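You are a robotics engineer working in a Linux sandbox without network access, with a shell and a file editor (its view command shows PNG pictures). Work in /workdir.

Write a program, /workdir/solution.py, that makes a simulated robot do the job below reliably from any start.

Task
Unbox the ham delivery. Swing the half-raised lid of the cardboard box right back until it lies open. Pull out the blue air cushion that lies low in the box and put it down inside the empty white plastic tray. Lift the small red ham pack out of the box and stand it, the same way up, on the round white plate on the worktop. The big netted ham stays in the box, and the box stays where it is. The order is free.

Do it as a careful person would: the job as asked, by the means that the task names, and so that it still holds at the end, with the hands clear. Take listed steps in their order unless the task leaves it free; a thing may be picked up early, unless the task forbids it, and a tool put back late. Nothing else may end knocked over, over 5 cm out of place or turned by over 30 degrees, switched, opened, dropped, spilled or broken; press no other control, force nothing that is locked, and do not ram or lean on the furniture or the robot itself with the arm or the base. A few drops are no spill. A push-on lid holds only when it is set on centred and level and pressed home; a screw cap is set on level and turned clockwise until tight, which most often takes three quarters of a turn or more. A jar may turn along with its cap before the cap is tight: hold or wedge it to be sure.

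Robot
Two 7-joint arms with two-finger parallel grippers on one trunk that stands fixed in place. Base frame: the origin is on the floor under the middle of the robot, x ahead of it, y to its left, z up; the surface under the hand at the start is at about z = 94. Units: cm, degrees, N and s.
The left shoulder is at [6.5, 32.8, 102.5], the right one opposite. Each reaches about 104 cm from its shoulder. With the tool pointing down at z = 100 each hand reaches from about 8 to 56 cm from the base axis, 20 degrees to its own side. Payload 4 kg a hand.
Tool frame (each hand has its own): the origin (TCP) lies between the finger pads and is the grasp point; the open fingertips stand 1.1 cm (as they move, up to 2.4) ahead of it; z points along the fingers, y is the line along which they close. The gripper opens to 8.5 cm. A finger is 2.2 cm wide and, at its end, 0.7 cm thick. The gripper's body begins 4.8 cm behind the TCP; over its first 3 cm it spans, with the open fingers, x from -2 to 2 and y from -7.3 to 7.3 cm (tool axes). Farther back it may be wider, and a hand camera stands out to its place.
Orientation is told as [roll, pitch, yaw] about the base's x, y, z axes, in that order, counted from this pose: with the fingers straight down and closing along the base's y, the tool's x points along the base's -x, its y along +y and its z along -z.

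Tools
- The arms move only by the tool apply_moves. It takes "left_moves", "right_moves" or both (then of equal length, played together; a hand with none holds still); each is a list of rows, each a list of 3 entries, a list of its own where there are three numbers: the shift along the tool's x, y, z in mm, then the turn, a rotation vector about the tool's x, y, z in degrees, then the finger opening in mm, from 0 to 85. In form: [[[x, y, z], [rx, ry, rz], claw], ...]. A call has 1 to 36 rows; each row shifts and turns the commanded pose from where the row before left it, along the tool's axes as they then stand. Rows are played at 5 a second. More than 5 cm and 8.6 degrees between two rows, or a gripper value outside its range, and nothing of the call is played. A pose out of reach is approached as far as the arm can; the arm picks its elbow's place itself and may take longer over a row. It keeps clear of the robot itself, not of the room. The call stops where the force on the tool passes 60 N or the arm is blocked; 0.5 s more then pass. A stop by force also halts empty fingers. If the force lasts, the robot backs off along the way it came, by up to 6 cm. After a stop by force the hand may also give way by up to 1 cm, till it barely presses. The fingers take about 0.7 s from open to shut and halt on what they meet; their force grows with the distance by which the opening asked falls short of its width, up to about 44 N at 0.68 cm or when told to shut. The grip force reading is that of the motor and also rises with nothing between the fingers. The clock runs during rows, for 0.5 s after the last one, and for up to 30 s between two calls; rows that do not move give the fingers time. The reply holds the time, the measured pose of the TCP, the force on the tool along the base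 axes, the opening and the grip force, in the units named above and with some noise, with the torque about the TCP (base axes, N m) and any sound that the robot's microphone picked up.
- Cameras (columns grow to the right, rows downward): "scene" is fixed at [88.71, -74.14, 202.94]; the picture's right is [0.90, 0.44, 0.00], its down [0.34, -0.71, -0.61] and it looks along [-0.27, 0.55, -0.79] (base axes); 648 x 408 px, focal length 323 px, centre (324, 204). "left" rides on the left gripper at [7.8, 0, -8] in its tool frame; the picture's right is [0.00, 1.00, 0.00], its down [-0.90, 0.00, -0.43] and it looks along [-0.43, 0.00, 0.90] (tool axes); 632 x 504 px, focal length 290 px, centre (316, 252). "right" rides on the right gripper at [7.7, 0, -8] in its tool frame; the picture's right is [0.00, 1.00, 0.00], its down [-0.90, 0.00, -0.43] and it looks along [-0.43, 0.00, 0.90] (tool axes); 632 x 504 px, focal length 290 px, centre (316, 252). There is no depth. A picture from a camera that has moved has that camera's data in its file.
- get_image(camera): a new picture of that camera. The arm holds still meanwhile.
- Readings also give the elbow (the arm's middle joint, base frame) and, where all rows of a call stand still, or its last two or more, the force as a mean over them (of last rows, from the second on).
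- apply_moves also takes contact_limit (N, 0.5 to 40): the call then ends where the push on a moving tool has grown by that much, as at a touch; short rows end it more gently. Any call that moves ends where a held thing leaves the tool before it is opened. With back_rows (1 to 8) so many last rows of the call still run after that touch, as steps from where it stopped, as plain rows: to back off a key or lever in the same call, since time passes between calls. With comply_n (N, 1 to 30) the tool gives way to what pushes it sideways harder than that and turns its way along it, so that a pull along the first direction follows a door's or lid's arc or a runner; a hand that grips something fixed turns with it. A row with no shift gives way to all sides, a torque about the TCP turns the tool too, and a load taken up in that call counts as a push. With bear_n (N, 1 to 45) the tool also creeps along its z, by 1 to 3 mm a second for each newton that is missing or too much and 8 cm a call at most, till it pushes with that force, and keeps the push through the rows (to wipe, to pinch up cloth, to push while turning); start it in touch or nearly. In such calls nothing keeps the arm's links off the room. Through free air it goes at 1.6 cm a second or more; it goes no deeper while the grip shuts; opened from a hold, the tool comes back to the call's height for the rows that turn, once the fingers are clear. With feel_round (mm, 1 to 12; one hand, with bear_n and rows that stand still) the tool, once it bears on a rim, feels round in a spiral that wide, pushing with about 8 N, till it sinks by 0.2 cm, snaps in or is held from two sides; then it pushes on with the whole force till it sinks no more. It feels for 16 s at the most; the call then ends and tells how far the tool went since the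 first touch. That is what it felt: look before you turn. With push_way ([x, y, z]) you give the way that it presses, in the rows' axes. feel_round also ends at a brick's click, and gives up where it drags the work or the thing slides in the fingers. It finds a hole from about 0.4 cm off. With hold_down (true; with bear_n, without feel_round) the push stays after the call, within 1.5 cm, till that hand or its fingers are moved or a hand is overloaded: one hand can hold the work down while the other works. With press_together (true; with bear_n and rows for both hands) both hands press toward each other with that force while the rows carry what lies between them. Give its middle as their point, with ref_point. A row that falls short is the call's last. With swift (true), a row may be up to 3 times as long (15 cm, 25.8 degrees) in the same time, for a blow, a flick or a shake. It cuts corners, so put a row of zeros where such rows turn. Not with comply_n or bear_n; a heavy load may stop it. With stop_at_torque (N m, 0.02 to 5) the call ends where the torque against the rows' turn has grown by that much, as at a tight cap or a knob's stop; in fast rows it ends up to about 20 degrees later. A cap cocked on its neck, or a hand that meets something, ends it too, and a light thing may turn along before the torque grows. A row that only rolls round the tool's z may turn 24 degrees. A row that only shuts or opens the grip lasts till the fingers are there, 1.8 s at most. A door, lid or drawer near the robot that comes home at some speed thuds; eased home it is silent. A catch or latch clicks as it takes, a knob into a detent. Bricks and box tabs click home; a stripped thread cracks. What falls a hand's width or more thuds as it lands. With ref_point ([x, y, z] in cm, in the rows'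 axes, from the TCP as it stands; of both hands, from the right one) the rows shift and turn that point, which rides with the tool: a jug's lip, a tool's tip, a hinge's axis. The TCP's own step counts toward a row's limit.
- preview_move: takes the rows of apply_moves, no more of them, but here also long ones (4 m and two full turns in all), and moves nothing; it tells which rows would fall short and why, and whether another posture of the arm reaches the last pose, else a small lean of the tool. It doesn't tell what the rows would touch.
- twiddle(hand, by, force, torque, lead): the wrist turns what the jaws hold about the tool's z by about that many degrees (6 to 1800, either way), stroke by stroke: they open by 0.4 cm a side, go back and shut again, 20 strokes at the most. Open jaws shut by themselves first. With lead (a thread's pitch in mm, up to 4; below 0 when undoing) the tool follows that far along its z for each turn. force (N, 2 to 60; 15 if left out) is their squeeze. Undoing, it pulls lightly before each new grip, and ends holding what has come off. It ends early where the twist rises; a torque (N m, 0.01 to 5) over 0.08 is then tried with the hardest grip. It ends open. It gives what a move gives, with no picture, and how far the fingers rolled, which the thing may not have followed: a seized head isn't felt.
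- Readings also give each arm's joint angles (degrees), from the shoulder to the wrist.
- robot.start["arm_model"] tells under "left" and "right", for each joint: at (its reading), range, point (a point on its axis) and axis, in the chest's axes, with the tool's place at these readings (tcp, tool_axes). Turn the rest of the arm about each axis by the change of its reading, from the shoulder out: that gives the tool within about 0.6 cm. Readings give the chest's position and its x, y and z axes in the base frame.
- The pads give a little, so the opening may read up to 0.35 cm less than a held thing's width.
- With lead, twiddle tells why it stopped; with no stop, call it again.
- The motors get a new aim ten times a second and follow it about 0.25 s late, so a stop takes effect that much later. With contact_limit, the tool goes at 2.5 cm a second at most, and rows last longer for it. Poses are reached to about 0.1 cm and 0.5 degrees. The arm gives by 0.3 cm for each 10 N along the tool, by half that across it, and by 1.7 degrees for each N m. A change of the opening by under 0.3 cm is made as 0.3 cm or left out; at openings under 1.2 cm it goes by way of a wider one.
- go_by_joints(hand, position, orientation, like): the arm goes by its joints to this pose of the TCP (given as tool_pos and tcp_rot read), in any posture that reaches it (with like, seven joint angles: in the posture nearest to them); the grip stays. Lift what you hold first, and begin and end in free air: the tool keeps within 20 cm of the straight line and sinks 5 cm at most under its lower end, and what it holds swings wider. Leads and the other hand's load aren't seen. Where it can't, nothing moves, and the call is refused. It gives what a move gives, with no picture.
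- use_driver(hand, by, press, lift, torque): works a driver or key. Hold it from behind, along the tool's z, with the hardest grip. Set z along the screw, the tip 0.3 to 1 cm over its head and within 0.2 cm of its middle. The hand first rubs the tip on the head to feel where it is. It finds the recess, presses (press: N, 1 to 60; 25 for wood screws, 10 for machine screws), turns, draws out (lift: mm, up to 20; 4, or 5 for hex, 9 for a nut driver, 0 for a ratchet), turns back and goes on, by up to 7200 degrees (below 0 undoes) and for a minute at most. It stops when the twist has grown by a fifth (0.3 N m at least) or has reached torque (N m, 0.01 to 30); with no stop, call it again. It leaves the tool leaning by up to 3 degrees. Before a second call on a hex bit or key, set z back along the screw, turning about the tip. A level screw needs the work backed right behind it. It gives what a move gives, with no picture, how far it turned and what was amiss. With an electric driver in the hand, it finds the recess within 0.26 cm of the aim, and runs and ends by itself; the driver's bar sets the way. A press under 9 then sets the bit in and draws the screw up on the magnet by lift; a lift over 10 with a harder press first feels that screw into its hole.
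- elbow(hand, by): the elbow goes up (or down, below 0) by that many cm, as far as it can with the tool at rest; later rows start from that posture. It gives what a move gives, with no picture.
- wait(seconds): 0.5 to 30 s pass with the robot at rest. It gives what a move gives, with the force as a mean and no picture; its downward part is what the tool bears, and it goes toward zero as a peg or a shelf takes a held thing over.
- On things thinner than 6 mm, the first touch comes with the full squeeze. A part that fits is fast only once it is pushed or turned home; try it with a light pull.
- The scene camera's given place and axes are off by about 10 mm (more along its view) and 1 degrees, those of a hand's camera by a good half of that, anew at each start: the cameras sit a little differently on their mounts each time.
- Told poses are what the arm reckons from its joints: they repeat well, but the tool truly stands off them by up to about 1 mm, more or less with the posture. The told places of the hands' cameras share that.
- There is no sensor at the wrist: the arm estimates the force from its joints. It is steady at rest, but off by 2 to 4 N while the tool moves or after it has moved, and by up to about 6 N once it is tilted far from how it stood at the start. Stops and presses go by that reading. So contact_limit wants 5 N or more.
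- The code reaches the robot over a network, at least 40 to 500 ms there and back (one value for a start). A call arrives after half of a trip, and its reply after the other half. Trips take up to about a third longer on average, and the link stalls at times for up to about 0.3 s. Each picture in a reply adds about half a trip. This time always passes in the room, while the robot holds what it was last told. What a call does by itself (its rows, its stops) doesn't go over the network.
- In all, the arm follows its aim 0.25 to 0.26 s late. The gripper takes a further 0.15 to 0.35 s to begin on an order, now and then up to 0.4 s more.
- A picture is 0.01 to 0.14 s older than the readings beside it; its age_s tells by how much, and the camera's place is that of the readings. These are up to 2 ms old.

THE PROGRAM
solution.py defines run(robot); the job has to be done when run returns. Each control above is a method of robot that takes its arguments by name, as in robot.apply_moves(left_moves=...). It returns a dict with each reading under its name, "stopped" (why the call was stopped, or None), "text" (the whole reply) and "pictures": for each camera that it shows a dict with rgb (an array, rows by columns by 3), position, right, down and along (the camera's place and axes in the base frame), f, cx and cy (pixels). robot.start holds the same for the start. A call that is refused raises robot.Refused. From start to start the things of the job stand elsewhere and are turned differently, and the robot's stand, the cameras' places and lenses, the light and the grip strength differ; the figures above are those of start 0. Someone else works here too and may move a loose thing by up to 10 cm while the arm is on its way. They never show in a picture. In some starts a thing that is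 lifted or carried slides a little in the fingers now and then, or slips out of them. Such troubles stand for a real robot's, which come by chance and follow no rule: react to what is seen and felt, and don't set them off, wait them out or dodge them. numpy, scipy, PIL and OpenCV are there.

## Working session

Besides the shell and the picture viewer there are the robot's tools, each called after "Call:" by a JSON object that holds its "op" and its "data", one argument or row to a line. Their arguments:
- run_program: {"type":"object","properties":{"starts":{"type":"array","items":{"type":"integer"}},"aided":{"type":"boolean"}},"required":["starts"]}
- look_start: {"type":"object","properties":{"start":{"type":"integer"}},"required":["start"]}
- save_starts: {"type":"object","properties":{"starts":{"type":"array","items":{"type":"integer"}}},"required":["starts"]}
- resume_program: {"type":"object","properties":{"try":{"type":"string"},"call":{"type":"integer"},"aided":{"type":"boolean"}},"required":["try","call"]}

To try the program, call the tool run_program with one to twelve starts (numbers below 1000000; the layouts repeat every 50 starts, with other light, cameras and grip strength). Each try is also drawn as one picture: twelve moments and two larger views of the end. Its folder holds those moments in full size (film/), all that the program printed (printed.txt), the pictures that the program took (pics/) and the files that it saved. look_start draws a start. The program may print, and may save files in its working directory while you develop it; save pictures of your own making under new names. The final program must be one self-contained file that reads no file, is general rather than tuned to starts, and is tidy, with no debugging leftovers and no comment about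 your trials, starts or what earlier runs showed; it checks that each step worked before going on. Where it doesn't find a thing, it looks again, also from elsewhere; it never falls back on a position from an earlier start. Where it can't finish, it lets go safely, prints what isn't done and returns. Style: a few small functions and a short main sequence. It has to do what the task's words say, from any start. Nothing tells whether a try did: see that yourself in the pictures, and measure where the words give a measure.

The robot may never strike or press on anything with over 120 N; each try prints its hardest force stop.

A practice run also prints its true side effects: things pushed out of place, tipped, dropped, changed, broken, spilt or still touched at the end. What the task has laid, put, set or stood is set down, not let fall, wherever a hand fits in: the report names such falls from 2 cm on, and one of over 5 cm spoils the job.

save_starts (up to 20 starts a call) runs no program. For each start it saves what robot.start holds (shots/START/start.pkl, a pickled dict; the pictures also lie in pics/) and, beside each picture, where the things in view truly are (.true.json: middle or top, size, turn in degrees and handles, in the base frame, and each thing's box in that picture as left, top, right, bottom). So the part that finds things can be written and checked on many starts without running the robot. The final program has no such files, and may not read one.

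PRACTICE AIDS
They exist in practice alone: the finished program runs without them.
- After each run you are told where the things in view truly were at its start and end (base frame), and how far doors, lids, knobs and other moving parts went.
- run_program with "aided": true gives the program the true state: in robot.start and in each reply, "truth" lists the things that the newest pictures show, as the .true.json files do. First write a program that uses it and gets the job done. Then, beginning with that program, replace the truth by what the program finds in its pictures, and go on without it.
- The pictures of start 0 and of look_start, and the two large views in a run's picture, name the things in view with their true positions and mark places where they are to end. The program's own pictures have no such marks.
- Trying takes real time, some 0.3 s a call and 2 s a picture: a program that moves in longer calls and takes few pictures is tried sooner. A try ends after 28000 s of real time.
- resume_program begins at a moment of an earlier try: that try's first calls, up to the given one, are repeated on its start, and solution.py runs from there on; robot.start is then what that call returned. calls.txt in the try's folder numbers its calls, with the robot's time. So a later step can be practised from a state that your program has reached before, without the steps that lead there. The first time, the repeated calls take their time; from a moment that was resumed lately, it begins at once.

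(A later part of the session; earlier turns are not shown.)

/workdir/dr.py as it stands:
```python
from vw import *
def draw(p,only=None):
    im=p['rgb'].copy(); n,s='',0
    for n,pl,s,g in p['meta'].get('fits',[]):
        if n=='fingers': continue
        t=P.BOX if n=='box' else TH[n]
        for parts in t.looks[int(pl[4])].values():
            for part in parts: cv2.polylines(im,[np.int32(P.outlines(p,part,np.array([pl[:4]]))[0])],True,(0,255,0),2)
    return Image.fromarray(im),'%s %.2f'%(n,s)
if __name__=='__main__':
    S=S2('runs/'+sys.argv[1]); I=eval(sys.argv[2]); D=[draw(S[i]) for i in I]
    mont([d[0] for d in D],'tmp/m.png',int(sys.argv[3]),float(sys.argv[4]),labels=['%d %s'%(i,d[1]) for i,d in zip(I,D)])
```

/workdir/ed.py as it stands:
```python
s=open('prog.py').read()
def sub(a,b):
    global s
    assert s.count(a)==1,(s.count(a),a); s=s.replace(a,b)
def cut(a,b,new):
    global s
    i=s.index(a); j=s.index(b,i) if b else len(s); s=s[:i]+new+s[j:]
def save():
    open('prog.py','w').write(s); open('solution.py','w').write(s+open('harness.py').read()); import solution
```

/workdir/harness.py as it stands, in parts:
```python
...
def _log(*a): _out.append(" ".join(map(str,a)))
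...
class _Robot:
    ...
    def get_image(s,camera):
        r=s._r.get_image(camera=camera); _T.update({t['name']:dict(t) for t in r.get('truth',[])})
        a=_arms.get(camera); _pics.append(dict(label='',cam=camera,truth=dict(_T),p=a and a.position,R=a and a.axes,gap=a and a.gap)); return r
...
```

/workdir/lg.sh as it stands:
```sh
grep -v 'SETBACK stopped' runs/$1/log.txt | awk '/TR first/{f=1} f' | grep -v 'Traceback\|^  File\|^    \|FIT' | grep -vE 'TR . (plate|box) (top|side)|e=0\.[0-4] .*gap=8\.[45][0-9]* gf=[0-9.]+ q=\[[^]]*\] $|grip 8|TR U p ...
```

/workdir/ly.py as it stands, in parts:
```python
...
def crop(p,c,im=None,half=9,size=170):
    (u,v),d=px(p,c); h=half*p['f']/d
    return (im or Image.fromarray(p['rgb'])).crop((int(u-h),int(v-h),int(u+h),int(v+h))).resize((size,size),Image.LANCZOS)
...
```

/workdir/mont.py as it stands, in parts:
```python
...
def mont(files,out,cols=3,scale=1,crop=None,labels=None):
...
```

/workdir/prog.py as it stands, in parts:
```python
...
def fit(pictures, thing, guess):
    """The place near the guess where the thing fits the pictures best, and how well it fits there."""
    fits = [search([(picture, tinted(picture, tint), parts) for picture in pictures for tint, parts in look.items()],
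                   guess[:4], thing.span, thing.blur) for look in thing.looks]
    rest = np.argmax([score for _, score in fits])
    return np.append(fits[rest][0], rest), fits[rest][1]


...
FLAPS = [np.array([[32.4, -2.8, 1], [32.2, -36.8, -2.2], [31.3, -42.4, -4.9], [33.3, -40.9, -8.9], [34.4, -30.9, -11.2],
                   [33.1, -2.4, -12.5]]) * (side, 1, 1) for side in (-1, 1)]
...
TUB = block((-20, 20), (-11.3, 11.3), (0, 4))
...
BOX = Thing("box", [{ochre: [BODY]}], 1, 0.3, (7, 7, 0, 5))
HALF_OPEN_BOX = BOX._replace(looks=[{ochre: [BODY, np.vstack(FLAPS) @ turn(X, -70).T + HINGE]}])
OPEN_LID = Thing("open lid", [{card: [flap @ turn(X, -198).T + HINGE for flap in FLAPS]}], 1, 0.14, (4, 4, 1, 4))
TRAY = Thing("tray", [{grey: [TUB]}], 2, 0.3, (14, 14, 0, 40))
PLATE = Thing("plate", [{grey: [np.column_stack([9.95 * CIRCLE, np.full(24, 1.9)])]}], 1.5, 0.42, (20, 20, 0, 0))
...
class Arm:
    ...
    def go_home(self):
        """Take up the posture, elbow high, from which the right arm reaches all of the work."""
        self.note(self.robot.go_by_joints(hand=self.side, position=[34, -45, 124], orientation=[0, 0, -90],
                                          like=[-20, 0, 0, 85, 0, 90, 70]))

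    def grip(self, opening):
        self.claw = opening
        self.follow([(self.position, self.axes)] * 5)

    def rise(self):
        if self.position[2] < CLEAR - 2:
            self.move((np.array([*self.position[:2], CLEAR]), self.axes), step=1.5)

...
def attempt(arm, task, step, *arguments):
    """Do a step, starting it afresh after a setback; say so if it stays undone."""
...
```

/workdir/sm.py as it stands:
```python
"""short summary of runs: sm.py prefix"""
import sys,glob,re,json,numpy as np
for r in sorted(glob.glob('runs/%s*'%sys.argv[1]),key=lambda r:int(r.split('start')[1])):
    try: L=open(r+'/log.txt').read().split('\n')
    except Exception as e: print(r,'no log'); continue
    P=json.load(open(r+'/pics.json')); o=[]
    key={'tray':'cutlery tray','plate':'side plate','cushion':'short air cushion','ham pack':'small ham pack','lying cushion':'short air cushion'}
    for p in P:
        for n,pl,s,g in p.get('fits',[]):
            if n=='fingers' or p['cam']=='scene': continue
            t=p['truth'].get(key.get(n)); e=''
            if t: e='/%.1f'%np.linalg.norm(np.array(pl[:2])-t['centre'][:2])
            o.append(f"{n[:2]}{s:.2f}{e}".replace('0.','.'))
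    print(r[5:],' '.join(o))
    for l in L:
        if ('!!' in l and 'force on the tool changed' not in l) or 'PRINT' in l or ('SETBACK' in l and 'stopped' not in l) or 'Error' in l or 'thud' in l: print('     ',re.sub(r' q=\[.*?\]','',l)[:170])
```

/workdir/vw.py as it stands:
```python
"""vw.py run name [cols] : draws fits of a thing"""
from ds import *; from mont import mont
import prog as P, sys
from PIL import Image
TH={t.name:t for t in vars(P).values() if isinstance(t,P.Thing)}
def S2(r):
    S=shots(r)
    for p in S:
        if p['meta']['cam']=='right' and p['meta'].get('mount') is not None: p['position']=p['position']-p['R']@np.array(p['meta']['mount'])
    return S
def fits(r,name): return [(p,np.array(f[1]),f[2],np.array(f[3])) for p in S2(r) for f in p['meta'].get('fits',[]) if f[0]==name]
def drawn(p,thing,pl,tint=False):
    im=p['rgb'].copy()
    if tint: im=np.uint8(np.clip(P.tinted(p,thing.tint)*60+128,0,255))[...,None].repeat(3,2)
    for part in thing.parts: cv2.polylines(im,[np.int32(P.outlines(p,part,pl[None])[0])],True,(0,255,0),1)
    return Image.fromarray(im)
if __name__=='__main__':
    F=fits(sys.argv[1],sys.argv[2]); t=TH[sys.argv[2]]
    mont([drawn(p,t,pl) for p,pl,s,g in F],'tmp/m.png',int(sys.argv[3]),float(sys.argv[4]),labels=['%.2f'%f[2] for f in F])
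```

Call:
{"op": "run_program", "data": {
  "starts": [162,164,168,169,205,206,207,208,209,210,211,212]
}}

```text
start 162: the program ran to its end; ended at 116 s after 58 calls; force stops 0; side effects: none; picture: runs/036_start162/film.png
truly, at the start (base frame, cm): box lid middle [81.8, 6.6, 123.2], turned to 70.6 degrees (shut 0.0, open 197.0); small ham pack middle [71.8, -13.6, 100.0], turned 90.0 degrees; side plate middle [36.3, 1.7, 95.0], turned -1.0 degrees; short air cushion middle [55.0, -3.5, 100.1]; cutlery tray middle [58.5, -37.5, 96.0], turned 179.0 degrees; far side flap middle [49.8, 1.3, 120.8], turned to 19.5 degrees (shut 0.0, open 80.0); far tuck tab middle [48.8, -5.8, 139.3], turned to 24.0 degrees (shut 0.0, open 80.0)
truly, at the end (base frame, cm): box lid middle [81.8, 26.6, 103.6], turned to 198.3 degrees (shut 0.0, open 197.0); small ham pack middle [35.6, 2.0, 100.2], turned 103.0 degrees; side plate middle [36.3, 1.7, 95.0], turned -1.0 degrees; short air cushion middle [61.4, -35.2, 97.9]; cutlery tray middle [58.5, -37.5, 96.0], turned 179.0 degrees; far tuck tab middle [48.8, 46.8, 103.7], turned to 24.0 degrees (shut 0.0, open 80.0); far side flap middle [49.8, 28.0, 109.3], turned to 19.5 degrees (shut 0.0, open 80.0)
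truly, parts that move: box lid turns from 0 (shut) to 197 (open) degrees: 70.6 at the start, 70.6 to 198.3 on the way, 198.3 at the end; far side flap turns from 0 (shut) to 80 (open) degrees: 19.5 at the start, 19.5 to 19.5 on the way, 19.5 at the end; far tuck tab turns from 0 (shut) to 80 (open) degrees: 24 at the start, 24 to 24 on the way, 24 at the end; front flap turns from 90 (shut) to 21 (open) degrees: 22 at the start, 22 to 22 on the way, 22 at the end

start 164: the program ran to its end; ended at 131 s after 58 calls; force stops 0; side effects: none; picture: runs/036_start164/film.png
truly, at the start (base frame, cm): box lid middle [81.8, -3.4, 123.2], turned to 70.6 degrees (shut 0.0, open 197.0); small ham pack middle [71.8, -23.6, 100.0], turned 90.0 degrees; side plate middle [36.8, -21.9, 95.0], turned 98.0 degrees; short air cushion middle [55.0, -13.5, 100.1]; cutlery tray middle [53.1, -54.2, 96.0], turned -3.0 degrees; far side flap middle [49.8, -8.7, 120.8], turned to 19.5 degrees (shut 0.0, open 80.0); far tuck tab middle [48.8, -15.8, 139.3], turned to 24.0 degrees (shut 0.0, open 80.0)
truly, at the end (base frame, cm): box lid middle [81.8, 16.6, 103.6], turned to 198.3 degrees (shut 0.0, open 197.0); small ham pack middle [36.5, -21.7, 100.2], turned 101.0 degrees; side plate middle [36.8, -21.9, 95.0], turned 98.0 degrees; short air cushion middle [56.0, -51.7, 97.9]; cutlery tray middle [53.1, -54.2, 96.0], turned -3.0 degrees; far tuck tab middle [48.8, 36.8, 103.7], turned to 24.0 degrees (shut 0.0, open 80.0); far side flap middle [49.8, 18.0, 109.3], turned to 19.5 degrees (shut 0.0, open 80.0)
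truly, parts that move: box lid turns from 0 (shut) to 197 (open) degrees: 70.6 at the start, 70.6 to 198.3 on the way, 198.3 at the end; far side flap turns from 0 (shut) to 80 (open) degrees: 19.5 at the start, 19.5 to 19.5 on the way, 19.5 at the end; far tuck tab turns from 0 (shut) to 80 (open) degrees: 24 at the start, 24 to 24 on the way, 24 at the end; front flap turns from 90 (shut) to 21 (open) degrees: 22 at the start, 22 to 22 on the way, 22 at the end

start 168: the program ran to its end; ended at 208 s after 95 calls; force stops 0; side effects: none; picture: runs/036_start168/film.png
truly, at the start (base frame, cm): box lid middle [81.8, -3.4, 123.2], turned to 70.6 degrees (shut 0.0, open 197.0); small ham pack middle [71.8, -23.6, 100.0], turned 90.0 degrees; side plate middle [38.1, -20.6, 95.0], turned -1.0 degrees; short air cushion middle [55.0, -13.5, 100.1]; cutlery tray middle [51.3, -47.1, 96.0], turned -2.0 degrees; far side flap middle [49.8, -8.7, 120.8], turned to 19.5 degrees (shut 0.0, open 80.0); far tuck tab middle [48.8, -15.8, 139.3], turned to 24.0 degrees (shut 0.0, open 80.0)
truly, at the end (base frame, cm): box lid middle [81.8, 16.6, 103.6], turned to 198.3 degrees (shut 0.0, open 197.0); small ham pack middle [38.0, -21.2, 100.2], turned 99.0 degrees; side plate middle [38.1, -20.6, 95.0], turned -1.0 degrees; short air cushion middle [54.6, -45.2, 97.8]; cutlery tray middle [51.3, -47.1, 96.0], turned -2.0 degrees; far tuck tab middle [48.8, 36.8, 103.7], turned to 24.0 degrees (shut 0.0, open 80.0); far side flap middle [49.8, 18.0, 109.3], turned to 19.5 degrees (shut 0.0, open 80.0)
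truly, parts that move: box lid turns from 0 (shut) to 197 (open) degrees: 70.6 at the start, 70.6 to 198.3 on the way, 198.3 at the end; far side flap turns from 0 (shut) to 80 (open) degrees: 19.5 at the start, 19.5 to 19.5 on the way, 19.5 at the end; far tuck tab turns from 0 (shut) to 80 (open) degrees: 24 at the start, 24 to 24 on the way, 24 at the end; front flap turns from 90 (shut) to 21 (open) degrees: 22 at the start, 22 to 22 on the way, 22 at the end

start 169: the program ran to its end; ended at 134 s after 58 calls; force stops 0; side effects: none; picture: runs/036_start169/film.png
truly, at the start (base frame, cm): box lid middle [81.8, -3.4, 123.2], turned to 70.6 degrees (shut 0.0, open 197.0); small ham pack middle [71.8, -23.6, 100.0], turned 90.0 degrees; side plate middle [38.4, -2.8, 95.0], turned 90.0 degrees; short air cushion middle [55.0, -13.5, 100.1]; cutlery tray middle [48.7, -51.1, 96.0], turned -10.0 degrees; far side flap middle [49.8, -8.7, 120.8], turned to 19.5 degrees (shut 0.0, open 80.0); far tuck tab middle [48.8, -15.8, 139.3], turned to 24.0 degrees (shut 0.0, open 80.0)
truly, at the end (base frame, cm): box lid middle [81.8, 16.6, 103.6], turned to 198.3 degrees (shut 0.0, open 197.0); small ham pack middle [38.5, -2.3, 100.2], turned 104.0 degrees; side plate middle [38.4, -2.8, 95.0], turned 89.0 degrees; short air cushion middle [53.6, -49.4, 97.3]; cutlery tray middle [48.7, -51.1, 96.0], turned -10.0 degrees; far side flap middle [49.8, 18.0, 109.3], turned to 19.5 degrees (shut 0.0, open 80.0); far tuck tab middle [48.8, 36.8, 103.7], turned to 24.0 degrees (shut 0.0, open 80.0)
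truly, parts that move: box lid turns from 0 (shut) to 197 (open) degrees: 70.6 at the start, 70.6 to 198.3 on the way, 198.3 at the end; far side flap turns from 0 (shut) to 80 (open) degrees: 19.5 at the start, 19.5 to 19.5 on the way, 19.5 at the end; far tuck tab turns from 0 (shut) to 80 (open) degrees: 24 at the start, 24 to 24 on the way, 24 at the end; front flap turns from 90 (shut) to 21 (open) degrees: 22 at the start, 22 to 22 on the way, 22 at the end

start 205: the program ran to its end; ended at 136 s after 58 calls; force stops 0; side effects: none; picture: runs/036_start205/film.png
truly, at the start (base frame, cm): box lid middle [81.8, -3.4, 123.2], turned to 70.6 degrees (shut 0.0, open 197.0); small ham pack middle [71.8, -23.6, 100.0], turned 90.0 degrees; side plate middle [34.6, -21.0, 95.0], turned -96.0 degrees; short air cushion middle [55.0, -13.5, 100.1]; cutlery tray middle [48.7, -52.2, 96.0], turned -173.0 degrees; far side flap middle [49.8, -8.7, 120.8], turned to 19.5 degrees (shut 0.0, open 80.0); far tuck tab middle [48.8, -15.8, 139.3], turned to 24.0 degrees (shut 0.0, open 80.0)
truly, at the end (base frame, cm): box lid middle [81.8, 16.6, 103.6], turned to 198.3 degrees (shut 0.0, open 197.0); small ham pack middle [34.9, -20.9, 100.2], turned 102.0 degrees; side plate middle [34.6, -21.0, 95.0], turned -96.0 degrees; short air cushion middle [52.7, -48.9, 97.4]; cutlery tray middle [48.7, -52.2, 96.0], turned -173.0 degrees; far tuck tab middle [48.8, 36.8, 103.7], turned to 24.0 degrees (shut 0.0, open 80.0); far side flap middle [49.8, 18.0, 109.3], turned to 19.5 degrees (shut 0.0, open 80.0)
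truly, parts that move: box lid turns from 0 (shut) to 197 (open) degrees: 70.6 at the start, 70.6 to 198.3 on the way, 198.3 at the end; far side flap turns from 0 (shut) to 80 (open) degrees: 19.5 at the start, 19.5 to 19.5 on the way, 19.5 at the end; far tuck tab turns from 0 (shut) to 80 (open) degrees: 24 at the start, 24 to 24 on the way, 24 at the end; front flap turns from 90 (shut) to 21 (open) degrees: 22 at the start, 22 to 22 on the way, 22 at the end

start 206: the program ran to its end; ended at 126 s after 58 calls; force stops 0; side effects: none; picture: runs/036_start206/film.png
truly, at the start (base frame, cm): box lid middle [81.8, -8.4, 123.2], turned to 70.6 degrees (shut 0.0, open 197.0); small ham pack middle [71.8, -28.6, 100.0], turned 90.0 degrees; side plate middle [38.5, -20.0, 95.0], turned 90.0 degrees; short air cushion middle [55.0, -18.5, 100.1]; cutlery tray middle [58.1, -49.9, 96.0], turned -5.0 degrees; far side flap middle [49.8, -13.7, 120.8], turned to 19.5 degrees (shut 0.0, open 80.0); far tuck tab middle [48.8, -20.8, 139.3], turned to 24.0 degrees (shut 0.0, open 80.0)
truly, at the end (base frame, cm): box lid middle [81.8, 11.6, 103.6], turned to 198.3 degrees (shut 0.0, open 197.0); small ham pack middle [38.2, -19.9, 100.2], turned 105.0 degrees; side plate middle [38.5, -20.0, 95.0], turned 90.0 degrees; short air cushion middle [62.8, -46.9, 97.3]; cutlery tray middle [58.1, -49.9, 96.0], turned -5.0 degrees; far tuck tab middle [48.8, 31.8, 103.7], turned to 24.0 degrees (shut 0.0, open 80.0); far side flap middle [49.8, 13.0, 109.3], turned to 19.5 degrees (shut 0.0, open 80.0)
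truly, parts that move: box lid turns from 0 (shut) to 197 (open) degrees: 70.6 at the start, 70.6 to 198.3 on the way, 198.3 at the end; far side flap turns from 0 (shut) to 80 (open) degrees: 19.5 at the start, 19.5 to 19.5 on the way, 19.5 at the end; far tuck tab turns from 0 (shut) to 80 (open) degrees: 24 at the start, 24 to 24 on the way, 24 at the end; front flap turns from 90 (shut) to 21 (open) degrees: 22 at the start, 22 to 22 on the way, 22 at the end

start 207: the program ran to its end; ended at 138 s after 56 calls; force stops 0; side effects: none; picture: runs/036_start207/film.png
truly, at the start (base frame, cm): box lid middle [81.8, -3.4, 123.2], turned to 70.6 degrees (shut 0.0, open 197.0); small ham pack middle [71.8, -23.6, 100.0], turned 90.0 degrees; side plate middle [36.0, -12.4, 95.0], turned -179.0 degrees; short air cushion middle [55.0, -13.5, 100.1]; cutlery tray middle [55.1, -54.2, 96.0], turned -178.0 degrees; far side flap middle [49.8, -8.7, 120.8], turned to 19.5 degrees (shut 0.0, open 80.0); far tuck tab middle [48.8, -15.8, 139.3], turned to 24.0 degrees (shut 0.0, open 80.0)
truly, at the end (base frame, cm): box lid middle [81.8, 16.6, 103.6], turned to 198.3 degrees (shut 0.0, open 197.0); small ham pack middle [36.4, -12.4, 100.2], turned 105.0 degrees; side plate middle [36.0, -12.4, 95.0], turned -179.0 degrees; short air cushion middle [59.4, -50.4, 97.4]; cutlery tray middle [55.1, -54.2, 96.0], turned -178.0 degrees; far tuck tab middle [48.8, 36.8, 103.7], turned to 24.0 degrees (shut 0.0, open 80.0); far side flap middle [49.8, 18.0, 109.3], turned to 19.5 degrees (shut 0.0, open 80.0)
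truly, parts that move: box lid turns from 0 (shut) to 197 (open) degrees: 70.6 at the start, 70.6 to 198.3 on the way, 198.3 at the end; far side flap turns from 0 (shut) to 80 (open) degrees: 19.5 at the start, 19.5 to 19.5 on the way, 19.5 at the end; far tuck tab turns from 0 (shut) to 80 (open) degrees: 24 at the start, 24 to 24 on the way, 24 at the end; front flap turns from 90 (shut) to 21 (open) degrees: 22 at the start, 22 to 22 on the way, 22 at the end

start 208: the program ran to its end; ended at 140 s after 58 calls; force stops 0; side effects: none; picture: runs/036_start208/film.png
truly, at the start (base frame, cm): box lid middle [86.8, -8.4, 123.2], turned to 70.6 degrees (shut 0.0, open 197.0); small ham pack middle [76.8, -28.6, 100.0], turned 90.0 degrees; side plate middle [43.5, -20.0, 95.0], turned 90.0 degrees; short air cushion middle [60.0, -18.5, 100.1]; cutlery tray middle [56.3, -55.0, 96.0], turned -160.0 degrees; far side flap middle [54.8, -13.7, 120.8], turned to 19.5 degrees (shut 0.0, open 80.0); far tuck tab middle [53.8, -20.8, 139.3], turned to 24.0 degrees (shut 0.0, open 80.0)
truly, at the end (base frame, cm): box lid middle [86.8, 11.6, 103.6], turned to 198.3 degrees (shut 0.0, open 197.0); small ham pack middle [43.0, -19.7, 100.2], turned 103.0 degrees; side plate middle [43.5, -20.0, 95.0], turned 90.0 degrees; short air cushion middle [59.3, -51.1, 97.5]; cutlery tray middle [56.3, -55.0, 96.0], turned -160.0 degrees; far tuck tab middle [53.8, 31.8, 103.7], turned to 24.0 degrees (shut 0.0, open 80.0); far side flap middle [54.8, 13.0, 109.3], turned to 19.5 degrees (shut 0.0, open 80.0)
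truly, parts that move: box lid turns from 0 (shut) to 197 (open) degrees: 70.6 at the start, 70.6 to 198.3 on the way, 198.3 at the end; far side flap turns from 0 (shut) to 80 (open) degrees: 19.5 at the start, 19.5 to 19.5 on the way, 19.5 at the end; far tuck tab turns from 0 (shut) to 80 (open) degrees: 24 at the start, 24 to 24 on the way, 24 at the end; front flap turns from 90 (shut) to 21 (open) degrees: 22 at the start, 22 to 22 on the way, 22 at the end

start 209: the program ran to its end; ended at 125 s after 56 calls; force stops 0; side effects: none; picture: runs/036_start209/film.png
truly, at the start (base frame, cm): box lid middle [86.8, 1.6, 123.2], turned to 70.6 degrees (shut 0.0, open 197.0); small ham pack middle [76.8, -18.6, 100.0], turned 90.0 degrees; side plate middle [39.9, -5.9, 95.0], turned -95.0 degrees; short air cushion middle [60.0, -8.5, 100.1]; cutlery tray middle [54.6, -41.2, 96.0], turned 172.0 degrees; far side flap middle [54.8, -3.7, 120.8], turned to 19.5 degrees (shut 0.0, open 80.0); far tuck tab middle [53.8, -10.8, 139.3], turned to 24.0 degrees (shut 0.0, open 80.0)
truly, at the end (base frame, cm): box lid middle [86.8, 21.6, 103.6], turned to 198.3 degrees (shut 0.0, open 197.0); small ham pack middle [39.4, -6.6, 100.2], turned 109.0 degrees; side plate middle [39.9, -5.9, 95.0], turned -95.0 degrees; short air cushion middle [57.8, -38.8, 97.9]; cutlery tray middle [54.6, -41.2, 96.0], turned 172.0 degrees; far tuck tab middle [53.8, 41.8, 103.7], turned to 24.0 degrees (shut 0.0, open 80.0); far side flap middle [54.8, 23.0, 109.3], turned to 19.5 degrees (shut 0.0, open 80.0)
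truly, parts that move: box lid turns from 0 (shut) to 197 (open) degrees: 70.6 at the start, 70.6 to 198.3 on the way, 198.3 at the end; far side flap turns from 0 (shut) to 80 (open) degrees: 19.5 at the start, 19.5 to 19.5 on the way, 19.5 at the end; far tuck tab turns from 0 (shut) to 80 (open) degrees: 24 at the start, 24 to 24 on the way, 24 at the end; front flap turns from 90 (shut) to 21 (open) degrees: 22 at the start, 22 to 22 on the way, 22 at the end

start 210: the program ran to its end; ended at 129 s after 56 calls; force stops 0; side effects: none; picture: runs/036_start210/film.png
truly, at the start (base frame, cm): box lid middle [81.8, -8.4, 123.2], turned to 70.6 degrees (shut 0.0, open 197.0); small ham pack middle [71.8, -28.6, 100.0], turned 90.0 degrees; side plate middle [35.1, -9.1, 95.0], turned -81.0 degrees; short air cushion middle [55.0, -18.5, 100.1]; cutlery tray middle [46.2, -51.4, 96.0], turned -4.0 degrees; far side flap middle [49.8, -13.7, 120.8], turned to 19.5 degrees (shut 0.0, open 80.0); far tuck tab middle [48.8, -20.8, 139.3], turned to 24.0 degrees (shut 0.0, open 80.0)
truly, at the end (base frame, cm): box lid middle [81.8, 11.6, 103.6], turned to 198.3 degrees (shut 0.0, open 197.0); small ham pack middle [34.9, -9.4, 100.2], turned 102.0 degrees; side plate middle [35.1, -9.1, 95.0], turned -81.0 degrees; short air cushion middle [49.7, -49.6, 97.7]; cutlery tray middle [46.2, -51.4, 96.0], turned -4.0 degrees; far tuck tab middle [48.8, 31.8, 103.7], turned to 24.0 degrees (shut 0.0, open 80.0); far side flap middle [49.8, 13.0, 109.3], turned to 19.5 degrees (shut 0.0, open 80.0)
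truly, parts that move: box lid turns from 0 (shut) to 197 (open) degrees: 70.6 at the start, 70.6 to 198.3 on the way, 198.3 at the end; far side flap turns from 0 (shut) to 80 (open) degrees: 19.5 at the start, 19.5 to 19.5 on the way, 19.5 at the end; far tuck tab turns from 0 (shut) to 80 (open) degrees: 24 at the start, 24 to 24 on the way, 24 at the end; front flap turns from 90 (shut) to 21 (open) degrees: 22 at the start, 22 to 22 on the way, 22 at the end

start 211: the program ran to its end; ended at 245 s after 106 calls; force stops 0; side effects: none; picture: runs/036_start211/film.png
truly, at the start (base frame, cm): box lid middle [81.8, 1.6, 123.2], turned to 70.6 degrees (shut 0.0, open 197.0); small ham pack middle [71.8, -18.6, 100.0], turned 90.0 degrees; side plate middle [35.8, -12.2, 95.0], turned 85.0 degrees; short air cushion middle [55.0, -8.5, 100.1]; cutlery tray middle [56.0, -42.0, 96.0], turned -180.0 degrees; far side flap middle [49.8, -3.7, 120.8], turned to 19.5 degrees (shut 0.0, open 80.0); far tuck tab middle [48.8, -10.8, 139.3], turned to 24.0 degrees (shut 0.0, open 80.0)
truly, at the end (base frame, cm): box lid middle [81.8, 21.6, 103.6], turned to 198.2 degrees (shut 0.0, open 197.0); small ham pack middle [35.8, -12.0, 100.2], turned 99.0 degrees; side plate middle [35.8, -12.2, 95.0], turned 85.0 degrees; short air cushion middle [60.5, -39.8, 97.3]; cutlery tray middle [56.0, -42.0, 96.0], turned -180.0 degrees; far tuck tab middle [48.8, 41.8, 103.7], turned to 24.0 degrees (shut 0.0, open 80.0); far side flap middle [49.8, 23.0, 109.3], turned to 19.5 degrees (shut 0.0, open 80.0)
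truly, parts that move: box lid turns from 0 (shut) to 197 (open) degrees: 70.6 at the start, 70.6 to 198.4 on the way, 198.2 at the end; far side flap turns from 0 (shut) to 80 (open) degrees: 19.5 at the start, 19.5 to 19.5 on the way, 19.5 at the end; far tuck tab turns from 0 (shut) to 80 (open) degrees: 24 at the start, 24 to 24 on the way, 24 at the end; front flap turns from 90 (shut) to 21 (open) degrees: 22 at the start, 22 to 22 on the way, 22 at the end

start 212: the program ran to its end; ended at 134 s after 58 calls; force stops 0; side effects: none; picture: runs/036_start212/film.png
truly, at the start (base frame, cm): box lid middle [81.8, 6.6, 123.2], turned to 70.6 degrees (shut 0.0, open 197.0); small ham pack middle [71.8, -13.6, 100.0], turned 90.0 degrees; side plate middle [36.3, 1.7, 95.0], turned -1.0 degrees; short air cushion middle [55.0, -3.5, 100.1]; cutlery tray middle [58.5, -37.5, 96.0], turned 179.0 degrees; far side flap middle [49.8, 1.3, 120.8], turned to 19.5 degrees (shut 0.0, open 80.0); far tuck tab middle [48.8, -5.8, 139.3], turned to 24.0 degrees (shut 0.0, open 80.0)
truly, at the end (base frame, cm): box lid middle [81.8, 26.6, 103.6], turned to 198.3 degrees (shut 0.0, open 197.0); small ham pack middle [36.3, 1.5, 100.2], turned 103.0 degrees; side plate middle [36.3, 1.7, 95.0], turned -1.0 degrees; short air cushion middle [63.1, -35.5, 97.3]; cutlery tray middle [58.5, -37.5, 96.0], turned 179.0 degrees; far tuck tab middle [48.8, 46.8, 103.7], turned to 24.0 degrees (shut 0.0, open 80.0); far side flap middle [49.8, 28.0, 109.3], turned to 19.5 degrees (shut 0.0, open 80.0)
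truly, parts that move: box lid turns from 0 (shut) to 197 (open) degrees: 70.6 at the start, 70.6 to 198.3 on the way, 198.3 at the end; far side flap turns from 0 (shut) to 80 (open) degrees: 19.5 at the start, 19.5 to 19.5 on the way, 19.5 at the end; far tuck tab turns from 0 (shut) to 80 (open) degrees: 24 at the start, 24 to 24 on the way, 24 at the end; front flap turns from 90 (shut) to 21 (open) degrees: 22 at the start, 22 to 22 on the way, 22 at the end
```

```bash
cd /workdir; python sm.py 036; python - <<'E'
from dr import *
ims=[];lb=[]
for r in sorted(glob.glob('runs/036_*')):
    S=S2(r); I=[i for i,p in enumerate(S) if any(f[0]=='tray' for f in p['meta'].get('fits',[]))]
    h=[i for i in I if S[i]['meta']['gap'] and S[i]['meta']['gap']<4][0]
    if len(ims)<3: d=draw(S[h]); ims.append(d[0]); lb.append(r[-3:]+d[1])
for r in sorted(glob.glob('runs/036_*'))[:9]:
    S=S2(r); I=[i for i,p in enumerate(S) if any(f[0]=='tray' for f in p['meta'].get('fits',[]))]
    d=draw(S[I[-1]]); ims.append(d[0]); lb.append(r[-3:]+d[1])
mont([i.crop((60,30,580,380)) for i in ims],'tmp/m.png',3,.85,labels=lb)
E
```

```text
036_start162 bo.68 op.05 op.50 tr.80 cu.62 cu.64 tr.65 tr.83 pl.80 pl.75 ha.64 ha.55 pl.69 pl.74 ha.53
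036_start164 bo.56 op.06 op.50 tr.93 cu.65 cu.66 tr.84 tr.95 pl.95 pl.90 ha.66 ha.62 pl.79 pl.88 ha.59
036_start168 bo.56 op.06 op.50 tr.95 cu.63 cu.66 tr.81 tr.94 pl.89 pl.91 ha.68 ha.58 pl.89 pl.90 ha.64 ha.64 ha.56 pl.88 pl.90 ha.51 ha.51 ha.44 pl.90 ha.56
      t=108.0 r p=[66.6, -22.9, 118.8] e=2.4 r=[11.0, 0.0, -91.0] F=[1.4, 0.4, 1.3] gap=5.97 gf=0.2 !! stopped in row 14 (right hand): the held thing left the tool; the comm he
036_start169 bo.62 op.06 op.50 tr.95 cu.67 cu.65 tr.81 tr.93 pl.93 pl.93 ha.67 ha.64 pl.85 pl.93 ha.58
036_start205 bo.45 op.06 op.48 tr.91 cu.68 cu.69 tr.82 tr.93 pl.75 pl.81 ha.68 ha.63 pl.71 pl.80 ha.58
036_start206 bo.65 op.05 op.48 tr.75 cu.68 cu.65 tr.68 tr.78 pl.89 pl.88 ha.66 ha.66 pl.75 pl.85 ha.57
036_start207 bo.60 op.03 op.44 tr.76 cu.69 cu.66 tr.64 tr.77 pl.62 ha.68 ha.58 pl.59 pl.66 ha.59
036_start208 bo.52 op.07 op.49 tr.89 cu.64 cu.67 tr.77 tr.89 pl.93 pl.91 ha.65 ha.60 pl.81 pl.91 ha.57
036_start209 bo.63 op.03 op.49 tr.81 cu.64 cu.64 tr.69 tr.73 pl.61 ha.63 ha.55 pl.61 pl.64 ha.55
036_start210 bo.44 op.05 op.46 tr.91 cu.64 cu.66 tr.87 tr.91 pl.73 ha.66 ha.58 pl.65 pl.79 ha.60
036_start211 bo.63 op.05 op.51 tr.86 cu.70 cu.68 tr.73 tr.87 pl.74 ha.67 ha.65 pl.74 ha.65 ha.68 pl.74 ha.65 ha.65 ha.62 pl.67 pl.77 ha.50 ha.51 ha.46 pl.78 ha.57
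      t=108.7 r p=[69.2, -17.6, 113.4] e=8.4 r=[10.0, 2.0, -88.0] F=[-1.1, 0.8, -0.2] gap=5.97 gf=0.0 !! stopped in row 9 (right hand): the held thing left the tool; the comma
      t=139.9 r p=[67.9, -18.3, 111.2] e=10.8 r=[6.0, -2.0, -98.0] F=[0.9, 1.0, 0.8] gap=6.2 gf=0.0 !! stopped in row 7 (right hand): the held thing left the tool; the comma
036_start212 bo.61 op.04 op.42 tr.80 cu.68 cu.71 tr.71 tr.81 pl.75 pl.67 ha.60 ha.57 pl.61 pl.65 ha.52
```

View /workdir/tmp/m.png

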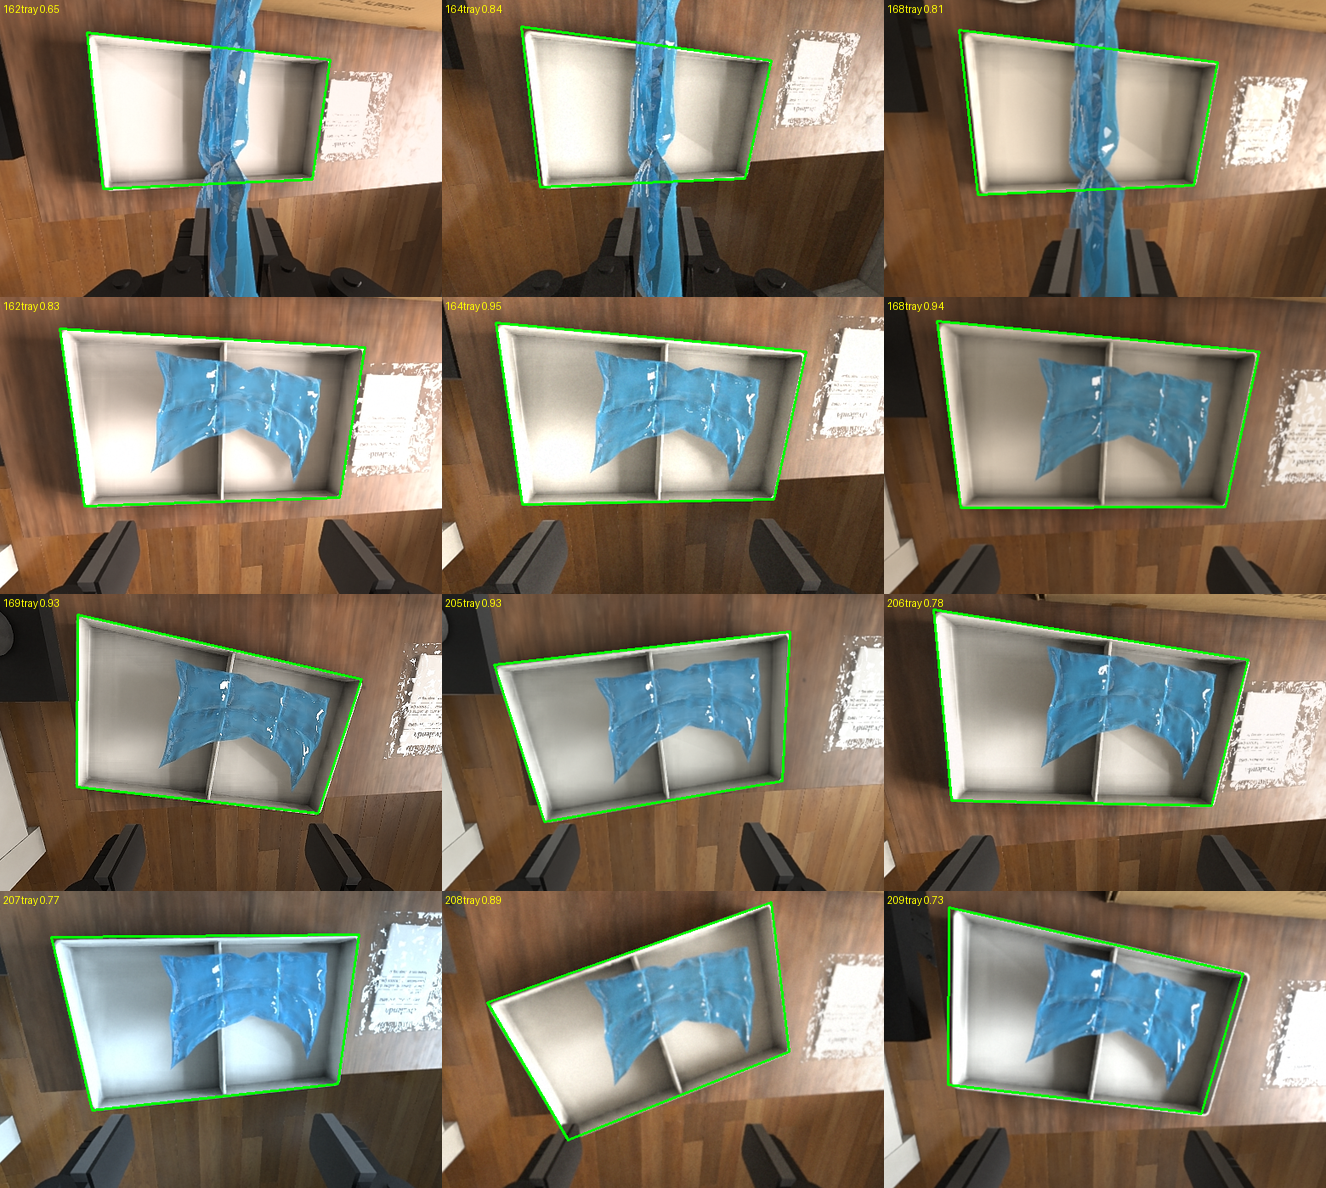

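```bash
cd /workdir; python - <<'E'
from ed import *
sub('for flap in FLAPS]}], 1, 0.14','for flap in FLAPS]}], 1, 0.22')
sub('[TUB]}], 2, 0.3,','[TUB]}], 2, 0.45,')
save()
E
cp prog.py tmp/prog_v5.py
cat > p5.py <<'E'
def _probe(robot):
    arm=Arm(robot,'right'); arm.grip(85); arm.rise(); arm.go_home()
    p=robot.get_image(camera='scene')['pictures']['scene']
    box=fit([p],BOX._replace(blur=3,span=(10,12,0,0)),(84,-11,94,0))[0]
    box[:2]=np.round((box[:2]-(81.8,-13.7))/5)*5+(81.8,-13.7); _log('BOX',box)
    attempt(arm,'pack',move_pack,box)
E
cat prog.py harness.py p5.py > solution.py
head -3 runs/033_start204/calls.txt; for r in 033_start204 033_start202 033_start203 032_start200; do echo $r; grep -B1 "TR L box [0-9]" runs/$r/log.txt | cut -c1-60; done; for r in 024_start100 024_start101 024_start103 024_start104 023_start6 025_start109 025_start112; do echo $r $(tail -1 runs/$r/calls.txt | cut -c1-80); done
```

```text
1 2.5 s apply_moves
2 16.3 s go_by_joints
3 16.4 s get_image
033_start204
t=218.4 r p=[59.7, -26.5, 124.3] e=0.1 r=[9.0, 12.0, -88.0] 
   TR L box 2 [63.9, -21.4, 98.3] -32.0 80
--
t=419.6 r p=[58.3, -26.1, 124.3] e=0.0 r=[8.0, 12.0, -88.0] 
   TR L box 3 [62.0, -21.3, 97.6] -91.0 84
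--
t=625.4 r p=[62.1, -25.9, 124.3] e=0.2 r=[10.0, 12.0, -88.0]
   TR L box 4 [66.8, -20.6, 97.7] 162.0 95
--
t=785.1 r p=[60.8, -26.5, 124.2] e=0.0 r=[9.0, 12.0, -88.0] 
   TR L box 2 [65.1, -21.5, 98.3] -95.0 80
033_start202
t=222.2 r p=[58.8, -26.0, 124.4] e=0.1 r=[8.0, 12.0, -88.0] 
   TR L box 2 [62.7, -20.9, 98.3] -25.0 80
--
t=420.1 r p=[61.0, -25.7, 124.3] e=0.1 r=[9.0, 12.0, -88.0] 
   TR L box 3 [65.0, -21.0, 97.7] 8.0 80
033_start203
t=228.9 r p=[61.8, -16.0, 124.0] e=0.1 r=[10.0, 14.0, -88.0]
   TR L box 2 [66.6, -10.9, 98.3] -97.0 80
032_start200
t=189.0 r p=[60.8, -16.1, 123.9] e=0.1 r=[10.0, 13.0, -88.0]
   TR L box 1 [65.0, -10.2, 97.9] 155.0 92
--
t=362.7 r p=[60.7, -16.9, 124.1] e=0.1 r=[9.0, 13.0, -88.0] 
   TR L box 3 [64.8, -11.2, 97.6] -19.0 84
--
t=571.5 r p=[58.9, -16.7, 124.3] e=0.1 r=[8.0, 13.0, -88.0] 
   TR L box 4 [62.5, -11.2, 97.7] 104.0 95
024_start100 52 113.1 s get_image
024_start101 82 152.1 s get_image
024_start103 72 137.3 s get_image
024_start104 62 135.7 s get_image
023_start6 72 140.9 s apply_moves
025_start109 77 167.4 s apply_moves
025_start112 76 167.6 s apply_moves
```

```bash
cd /workdir; for a in "033_start204 218.4" "033_start204 419.6" "033_start204 625.4" "033_start202 420.1" "033_start203 228.9" "032_start200 571.5"; do set -- $a; echo $1 $(grep " $2 s" runs/$1/calls.txt | head -1); done
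```

```text
033_start204 105 218.4 s apply_moves
033_start204 209 419.6 s apply_moves
033_start204 324 625.4 s apply_moves
033_start202 208 420.1 s apply_moves
033_start203 106 228.9 s apply_moves
032_start200 286 571.5 s apply_moves
```

Call:
{"op": "resume_program", "data": {
  "try": "024_start100",
  "call": 52
}}

```text
start 100: the program ran to its end; ended at 342 s after 91 calls; force stops 0; side effects: ham tip tipped; ham tip was dropped, not set down; small ham pack was let fall 12 cm into its place; picture: runs/037_start100/film.png
truly, at the start (base frame, cm): box lid middle [81.8, 6.6, 123.2], turned to 70.6 degrees (shut 0.0, open 197.0); small ham pack middle [71.8, -13.6, 100.0], turned 90.0 degrees; side plate middle [37.0, -2.5, 95.0], turned 91.0 degrees; short air cushion middle [55.0, -3.5, 100.1]; cutlery tray middle [55.3, -43.7, 96.0], turned 7.0 degrees; far side flap middle [49.8, 1.3, 120.8], turned to 19.5 degrees (shut 0.0, open 80.0); far tuck tab middle [48.8, -5.8, 139.3], turned to 24.0 degrees (shut 0.0, open 80.0)
truly, at the end (base frame, cm): box lid middle [81.8, 26.6, 103.6], turned to 198.2 degrees (shut 0.0, open 197.0); small ham pack middle [76.0, -13.5, 98.0], turned 119.0 degrees; side plate middle [37.0, -2.5, 95.0], turned 91.0 degrees; short air cushion middle [59.5, -41.0, 97.3]; cutlery tray middle [55.3, -43.7, 96.0], turned 7.0 degrees; far tuck tab middle [48.8, 46.8, 103.7], turned to 24.1 degrees (shut 0.0, open 80.0); far side flap middle [49.8, 27.9, 109.3], turned to 19.6 degrees (shut 0.0, open 80.0)
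truly, parts that move: box lid turns from 0 (shut) to 197 (open) degrees: 70.6 at the start, 70.6 to 198.3 on the way, 198.2 at the end; far side flap turns from 0 (shut) to 80 (open) degrees: 19.5 at the start, 19.5 to 19.6 on the way, 19.6 at the end; far tuck tab turns from 0 (shut) to 80 (open) degrees: 24 at the start, 24 to 24.1 on the way, 24.1 at the end; front flap turns from 90 (shut) to 21 (open) degrees: 22 at the start, 22 to 22 on the way, 22 at the end
Not done: pack (stopped in row 4 (right hand): the force on the tool changed by as much as was asked; the commanded pose now lies on the row's line, as far along as the tool got).
```

Call:
{"op": "resume_program", "data": {
  "try": "024_start103",
  "call": 72
}}

```text
start 103: the program ran to its end; ended at 453 s after 133 calls; force stops 0; side effects: ham tip tipped; picture: runs/038_start103/film.png
truly, at the start (base frame, cm): box lid middle [81.8, 6.6, 123.2], turned to 70.6 degrees (shut 0.0, open 197.0); small ham pack middle [71.8, -13.6, 100.0], turned 90.0 degrees; side plate middle [37.4, -16.7, 95.0], turned -177.0 degrees; short air cushion middle [55.0, -3.5, 100.1]; cutlery tray middle [57.1, -44.4, 96.0], turned 4.0 degrees; far side flap middle [49.8, 1.3, 120.8], turned to 19.5 degrees (shut 0.0, open 80.0); far tuck tab middle [48.8, -5.8, 139.3], turned to 24.0 degrees (shut 0.0, open 80.0)
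truly, at the end (base frame, cm): box lid middle [81.5, 26.3, 103.8], turned to 197.5 degrees (shut 0.0, open 197.0); small ham pack middle [56.4, -13.7, 99.2], turned 70.0 degrees; side plate middle [37.4, -16.7, 95.0], turned -177.0 degrees; short air cushion middle [61.4, -41.2, 97.3]; cutlery tray middle [57.1, -44.4, 96.0], turned 4.0 degrees; far tuck tab middle [48.3, 46.2, 104.2], turned to 24.1 degrees (shut 0.0, open 80.0); far side flap middle [49.6, 27.3, 109.5], turned to 19.6 degrees (shut 0.0, open 80.0)
truly, parts that move: box lid turns from 0 (shut) to 197 (open) degrees: 70.6 at the start, 70.6 to 198.3 on the way, 197.5 at the end; far side flap turns from 0 (shut) to 80 (open) degrees: 19.5 at the start, 19.5 to 19.6 on the way, 19.6 at the end; far tuck tab turns from 0 (shut) to 80 (open) degrees: 24 at the start, 24 to 24.1 on the way, 24.1 at the end; front flap turns from 90 (shut) to 21 (open) degrees: 22 at the start, 22 to 22 on the way, 22 at the end
Not done: pack (the ham pack was not found).
```

```bash
cd /workdir; f(){ sed -E 's/ gf=[0-9.]+//; s/, /,/g; s/ q=\[[^]]*\]//; s/\.0([],])/\1/g; s/!! stopped in row [0-9]+ \(right hand\): the (force|held).*/!!\1/; s/ guess=.*//' | grep -v "SETBACK stopped\|plate\|grip 85" | cut -c1-130; }; head -24 runs/037_start100/log.txt | f; echo; grep -E 'FIT|!!|SETB|grip' runs/038_start103/log.txt | f | head -42; python - <<'E'
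from dr import *
ims=[];lb=[]
for r,n in(('037_start100',3),('038_start103',9)):
    S=S2('runs/'+r); I=[i for i,p in enumerate(S) if any(f[0]=='ham pack' for f in p['meta'].get('fits',[]))][:n]
    for i in I: d=draw(S[i]); ims.append(d[0]); lb.append('%s %d %s'%(r[-3:],i,d[1]))
mont(ims,'tmp/m.png',4,.55,labels=lb)
E
```

```text
t=116.5 r p=[70.6,-17.7,121] e=0.1 r=[23,-2,-48] F=[0.7,0.4,-1.1] gap=8.51 
t=119.9 home right
   FIT #0 box [81.69,-4.24,94,0,0] s=0.59
BOX [81.8 -3.7 94.   0.   0. ]
t=124.3 r p=[40.2,-14.1,124.6] e=0.2 r=[-0,10,-90] F=[-1.6,0.1,-0.4] gap=8.51 
t=126.9 r p=[37,-6,124.8] e=0.1 r=[-0,10,-90] F=[1.9,-1,-0.5] gap=8.51 
t=131.4 r p=[64,-17.9,123.7] e=0.1 r=[13,14,-88] F=[0.1,0.2,-1.8] gap=8.51 
   FIT #3 ham pack [76.1,-13.76,94.54,-65.41,4] s=0.63
t=136.5 r p=[67.8,-20.1,123.1] e=0.1 r=[18,14,-86] F=[1.4,0.6,0.4] gap=8.51 
   FIT #4 ham pack [75.92,-13.71,94.94,-64.24,4] s=0.64
t=143.3 r p=[70.5,-10.6,108.4] e=0.0 r=[28,5,-152] F=[1,-0.6,-1.2] gap=8.51 
   FIT #5 ham pack [76.56,-12.92,95.34,-68.08,4] s=0.43
t=148.2 r p=[71.1,-11,109.3] e=0.1 r=[20,10,-155] F=[1.8,-0.8,1.5] gap=8.51 
   FIT #6 ham pack [76.51,-13.65,94.94,-63.63,4] s=0.47
t=152.5 r p=[72.4,-12.6,104] e=0.0 r=[28,4,-152] F=[0.9,-1.2,2.5] gap=8.51 
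t=155.3 r p=[73.4,-13.8,101] e=2.6 r=[28,4,-152] F=[2.4,2.1,-0.4] gap=8.51 !!force
t=159.6 r p=[71.8,-11.6,106.2] e=0.2 r=[28,4,-152] F=[2.2,-0.6,-1] gap=8.51 
t=162.6 r p=[71.7,-11.6,120.9] e=0.2 r=[31,21,-151] F=[1.3,-0.8,0.4] gap=8.51 

   FIT #0 box [83.26,-2.99,94,0,0] s=0.57
   FIT #3 ham pack [57.8,-12.66,94.8,93.3,3] s=0.62
   FIT #4 ham pack [57.93,-12.3,94.58,92.15,3] s=0.73
   FIT #5 ham pack [58.2,-12.73,94.87,90.23,3] s=0.49
t=173.5 grip 62 gap=8.03 F=[-0.2,2.1,3.6]
   SETBACK the thing slid in the fingers
t=183.4 r p=[60.6,-12,104.7] e=8.3 r=[19,4,-178] F=[0.8,0.8,-1.9] gap=7.2 !!force
   FIT #8 ham pack [57.8,-12.73,94.8,-143.67,2] s=0.35
   FIT #9 ham pack [57.68,-12.74,94.41,-138.41,2] s=0.35
   FIT #10 ham pack [56.81,-14.7,94.81,-134.99,2] s=0.22
   SETBACK the ham pack was not found
   FIT #13 ham pack [57.8,-22.83,94.8,144.43,3] s=0.35
   FIT #14 ham pack [54.13,-13.78,95.2,272.11,4] s=0.33
   FIT #15 ham pack [57.66,-13.7,94.8,-133.81,2] s=0.31
   FIT #16 ham pack [99.48,-0.62,94.8,-131.48,3] s=0.36
   FIT #17 ham pack [100.77,-2.25,95.06,-226.11,1] s=0.34
   FIT #18 ham pack [49.3,-21.6,94.43,-111.93,0] s=0.24
   FIT #19 ham pack [50.61,-21,93.81,91.09,3] s=0.29
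   FIT #20 ham pack [28,-46.75,94.14,-93.79,2] s=0.22
   FIT #21 ham pack [62.63,-47.28,94.4,-98.4,3] s=0.21
   FIT #22 ham pack [52,10.01,94.3,10.1,2] s=0.21
   SETBACK the ham pack was not found
   FIT #25 ham pack [57.8,-12.76,94.8,-143.79,2] s=0.34
   FIT #26 ham pack [47.3,-5.63,95.2,-307.07,3] s=0.35
   FIT #27 ham pack [48.69,-5.26,95.6,-307.57,3] s=0.25
   FIT #28 ham pack [57.66,-13.65,94.77,-132.81,2] s=0.32
   FIT #29 ham pack [99.39,-0.77,94.8,-129.16,3] s=0.37
   FIT #30 ham pack [101.31,-2.45,94.4,-229.28,1] s=0.34
   FIT #31 ham pack [98.83,-1.81,94,-124.5,3] s=0.35
   FIT #32 ham pack [101.49,-1.84,94.4,-224.95,1] s=0.35
   FIT #33 ham pack [26.08,-26.21,94.99,141.52,4] s=0.26
   FIT #34 ham pack [50.19,-20.31,94.4,87.72,3] s=0.28
   FIT #35 ham pack [29.81,-45.74,94.4,-134.56,3] s=0.22
   FIT #36 ham pack [62.99,-47.49,94.4,-89.35,2] s=0.22
   FIT #37 ham pack [49.8,8.54,94.4,82.51,2] s=0.25
   SETBACK the ham pack was not found
   FIT #40 ham pack [57.8,-22.8,94.8,144.53,3] s=0.35
   FIT #41 ham pack [54.15,-13.88,95.2,272.6,4] s=0.32
   FIT #42 ham pack [57.71,-13.57,94.54,-132.36,2] s=0.32
   FIT #43 ham pack [99.42,-0.75,94.8,-129.14,3] s=0.36
   FIT #44 ham pack [100.84,-2.19,94.99,-226.04,1] s=0.36
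   FIT #45 ham pack [98.16,-1.78,95.07,-127.15,3] s=0.33
```

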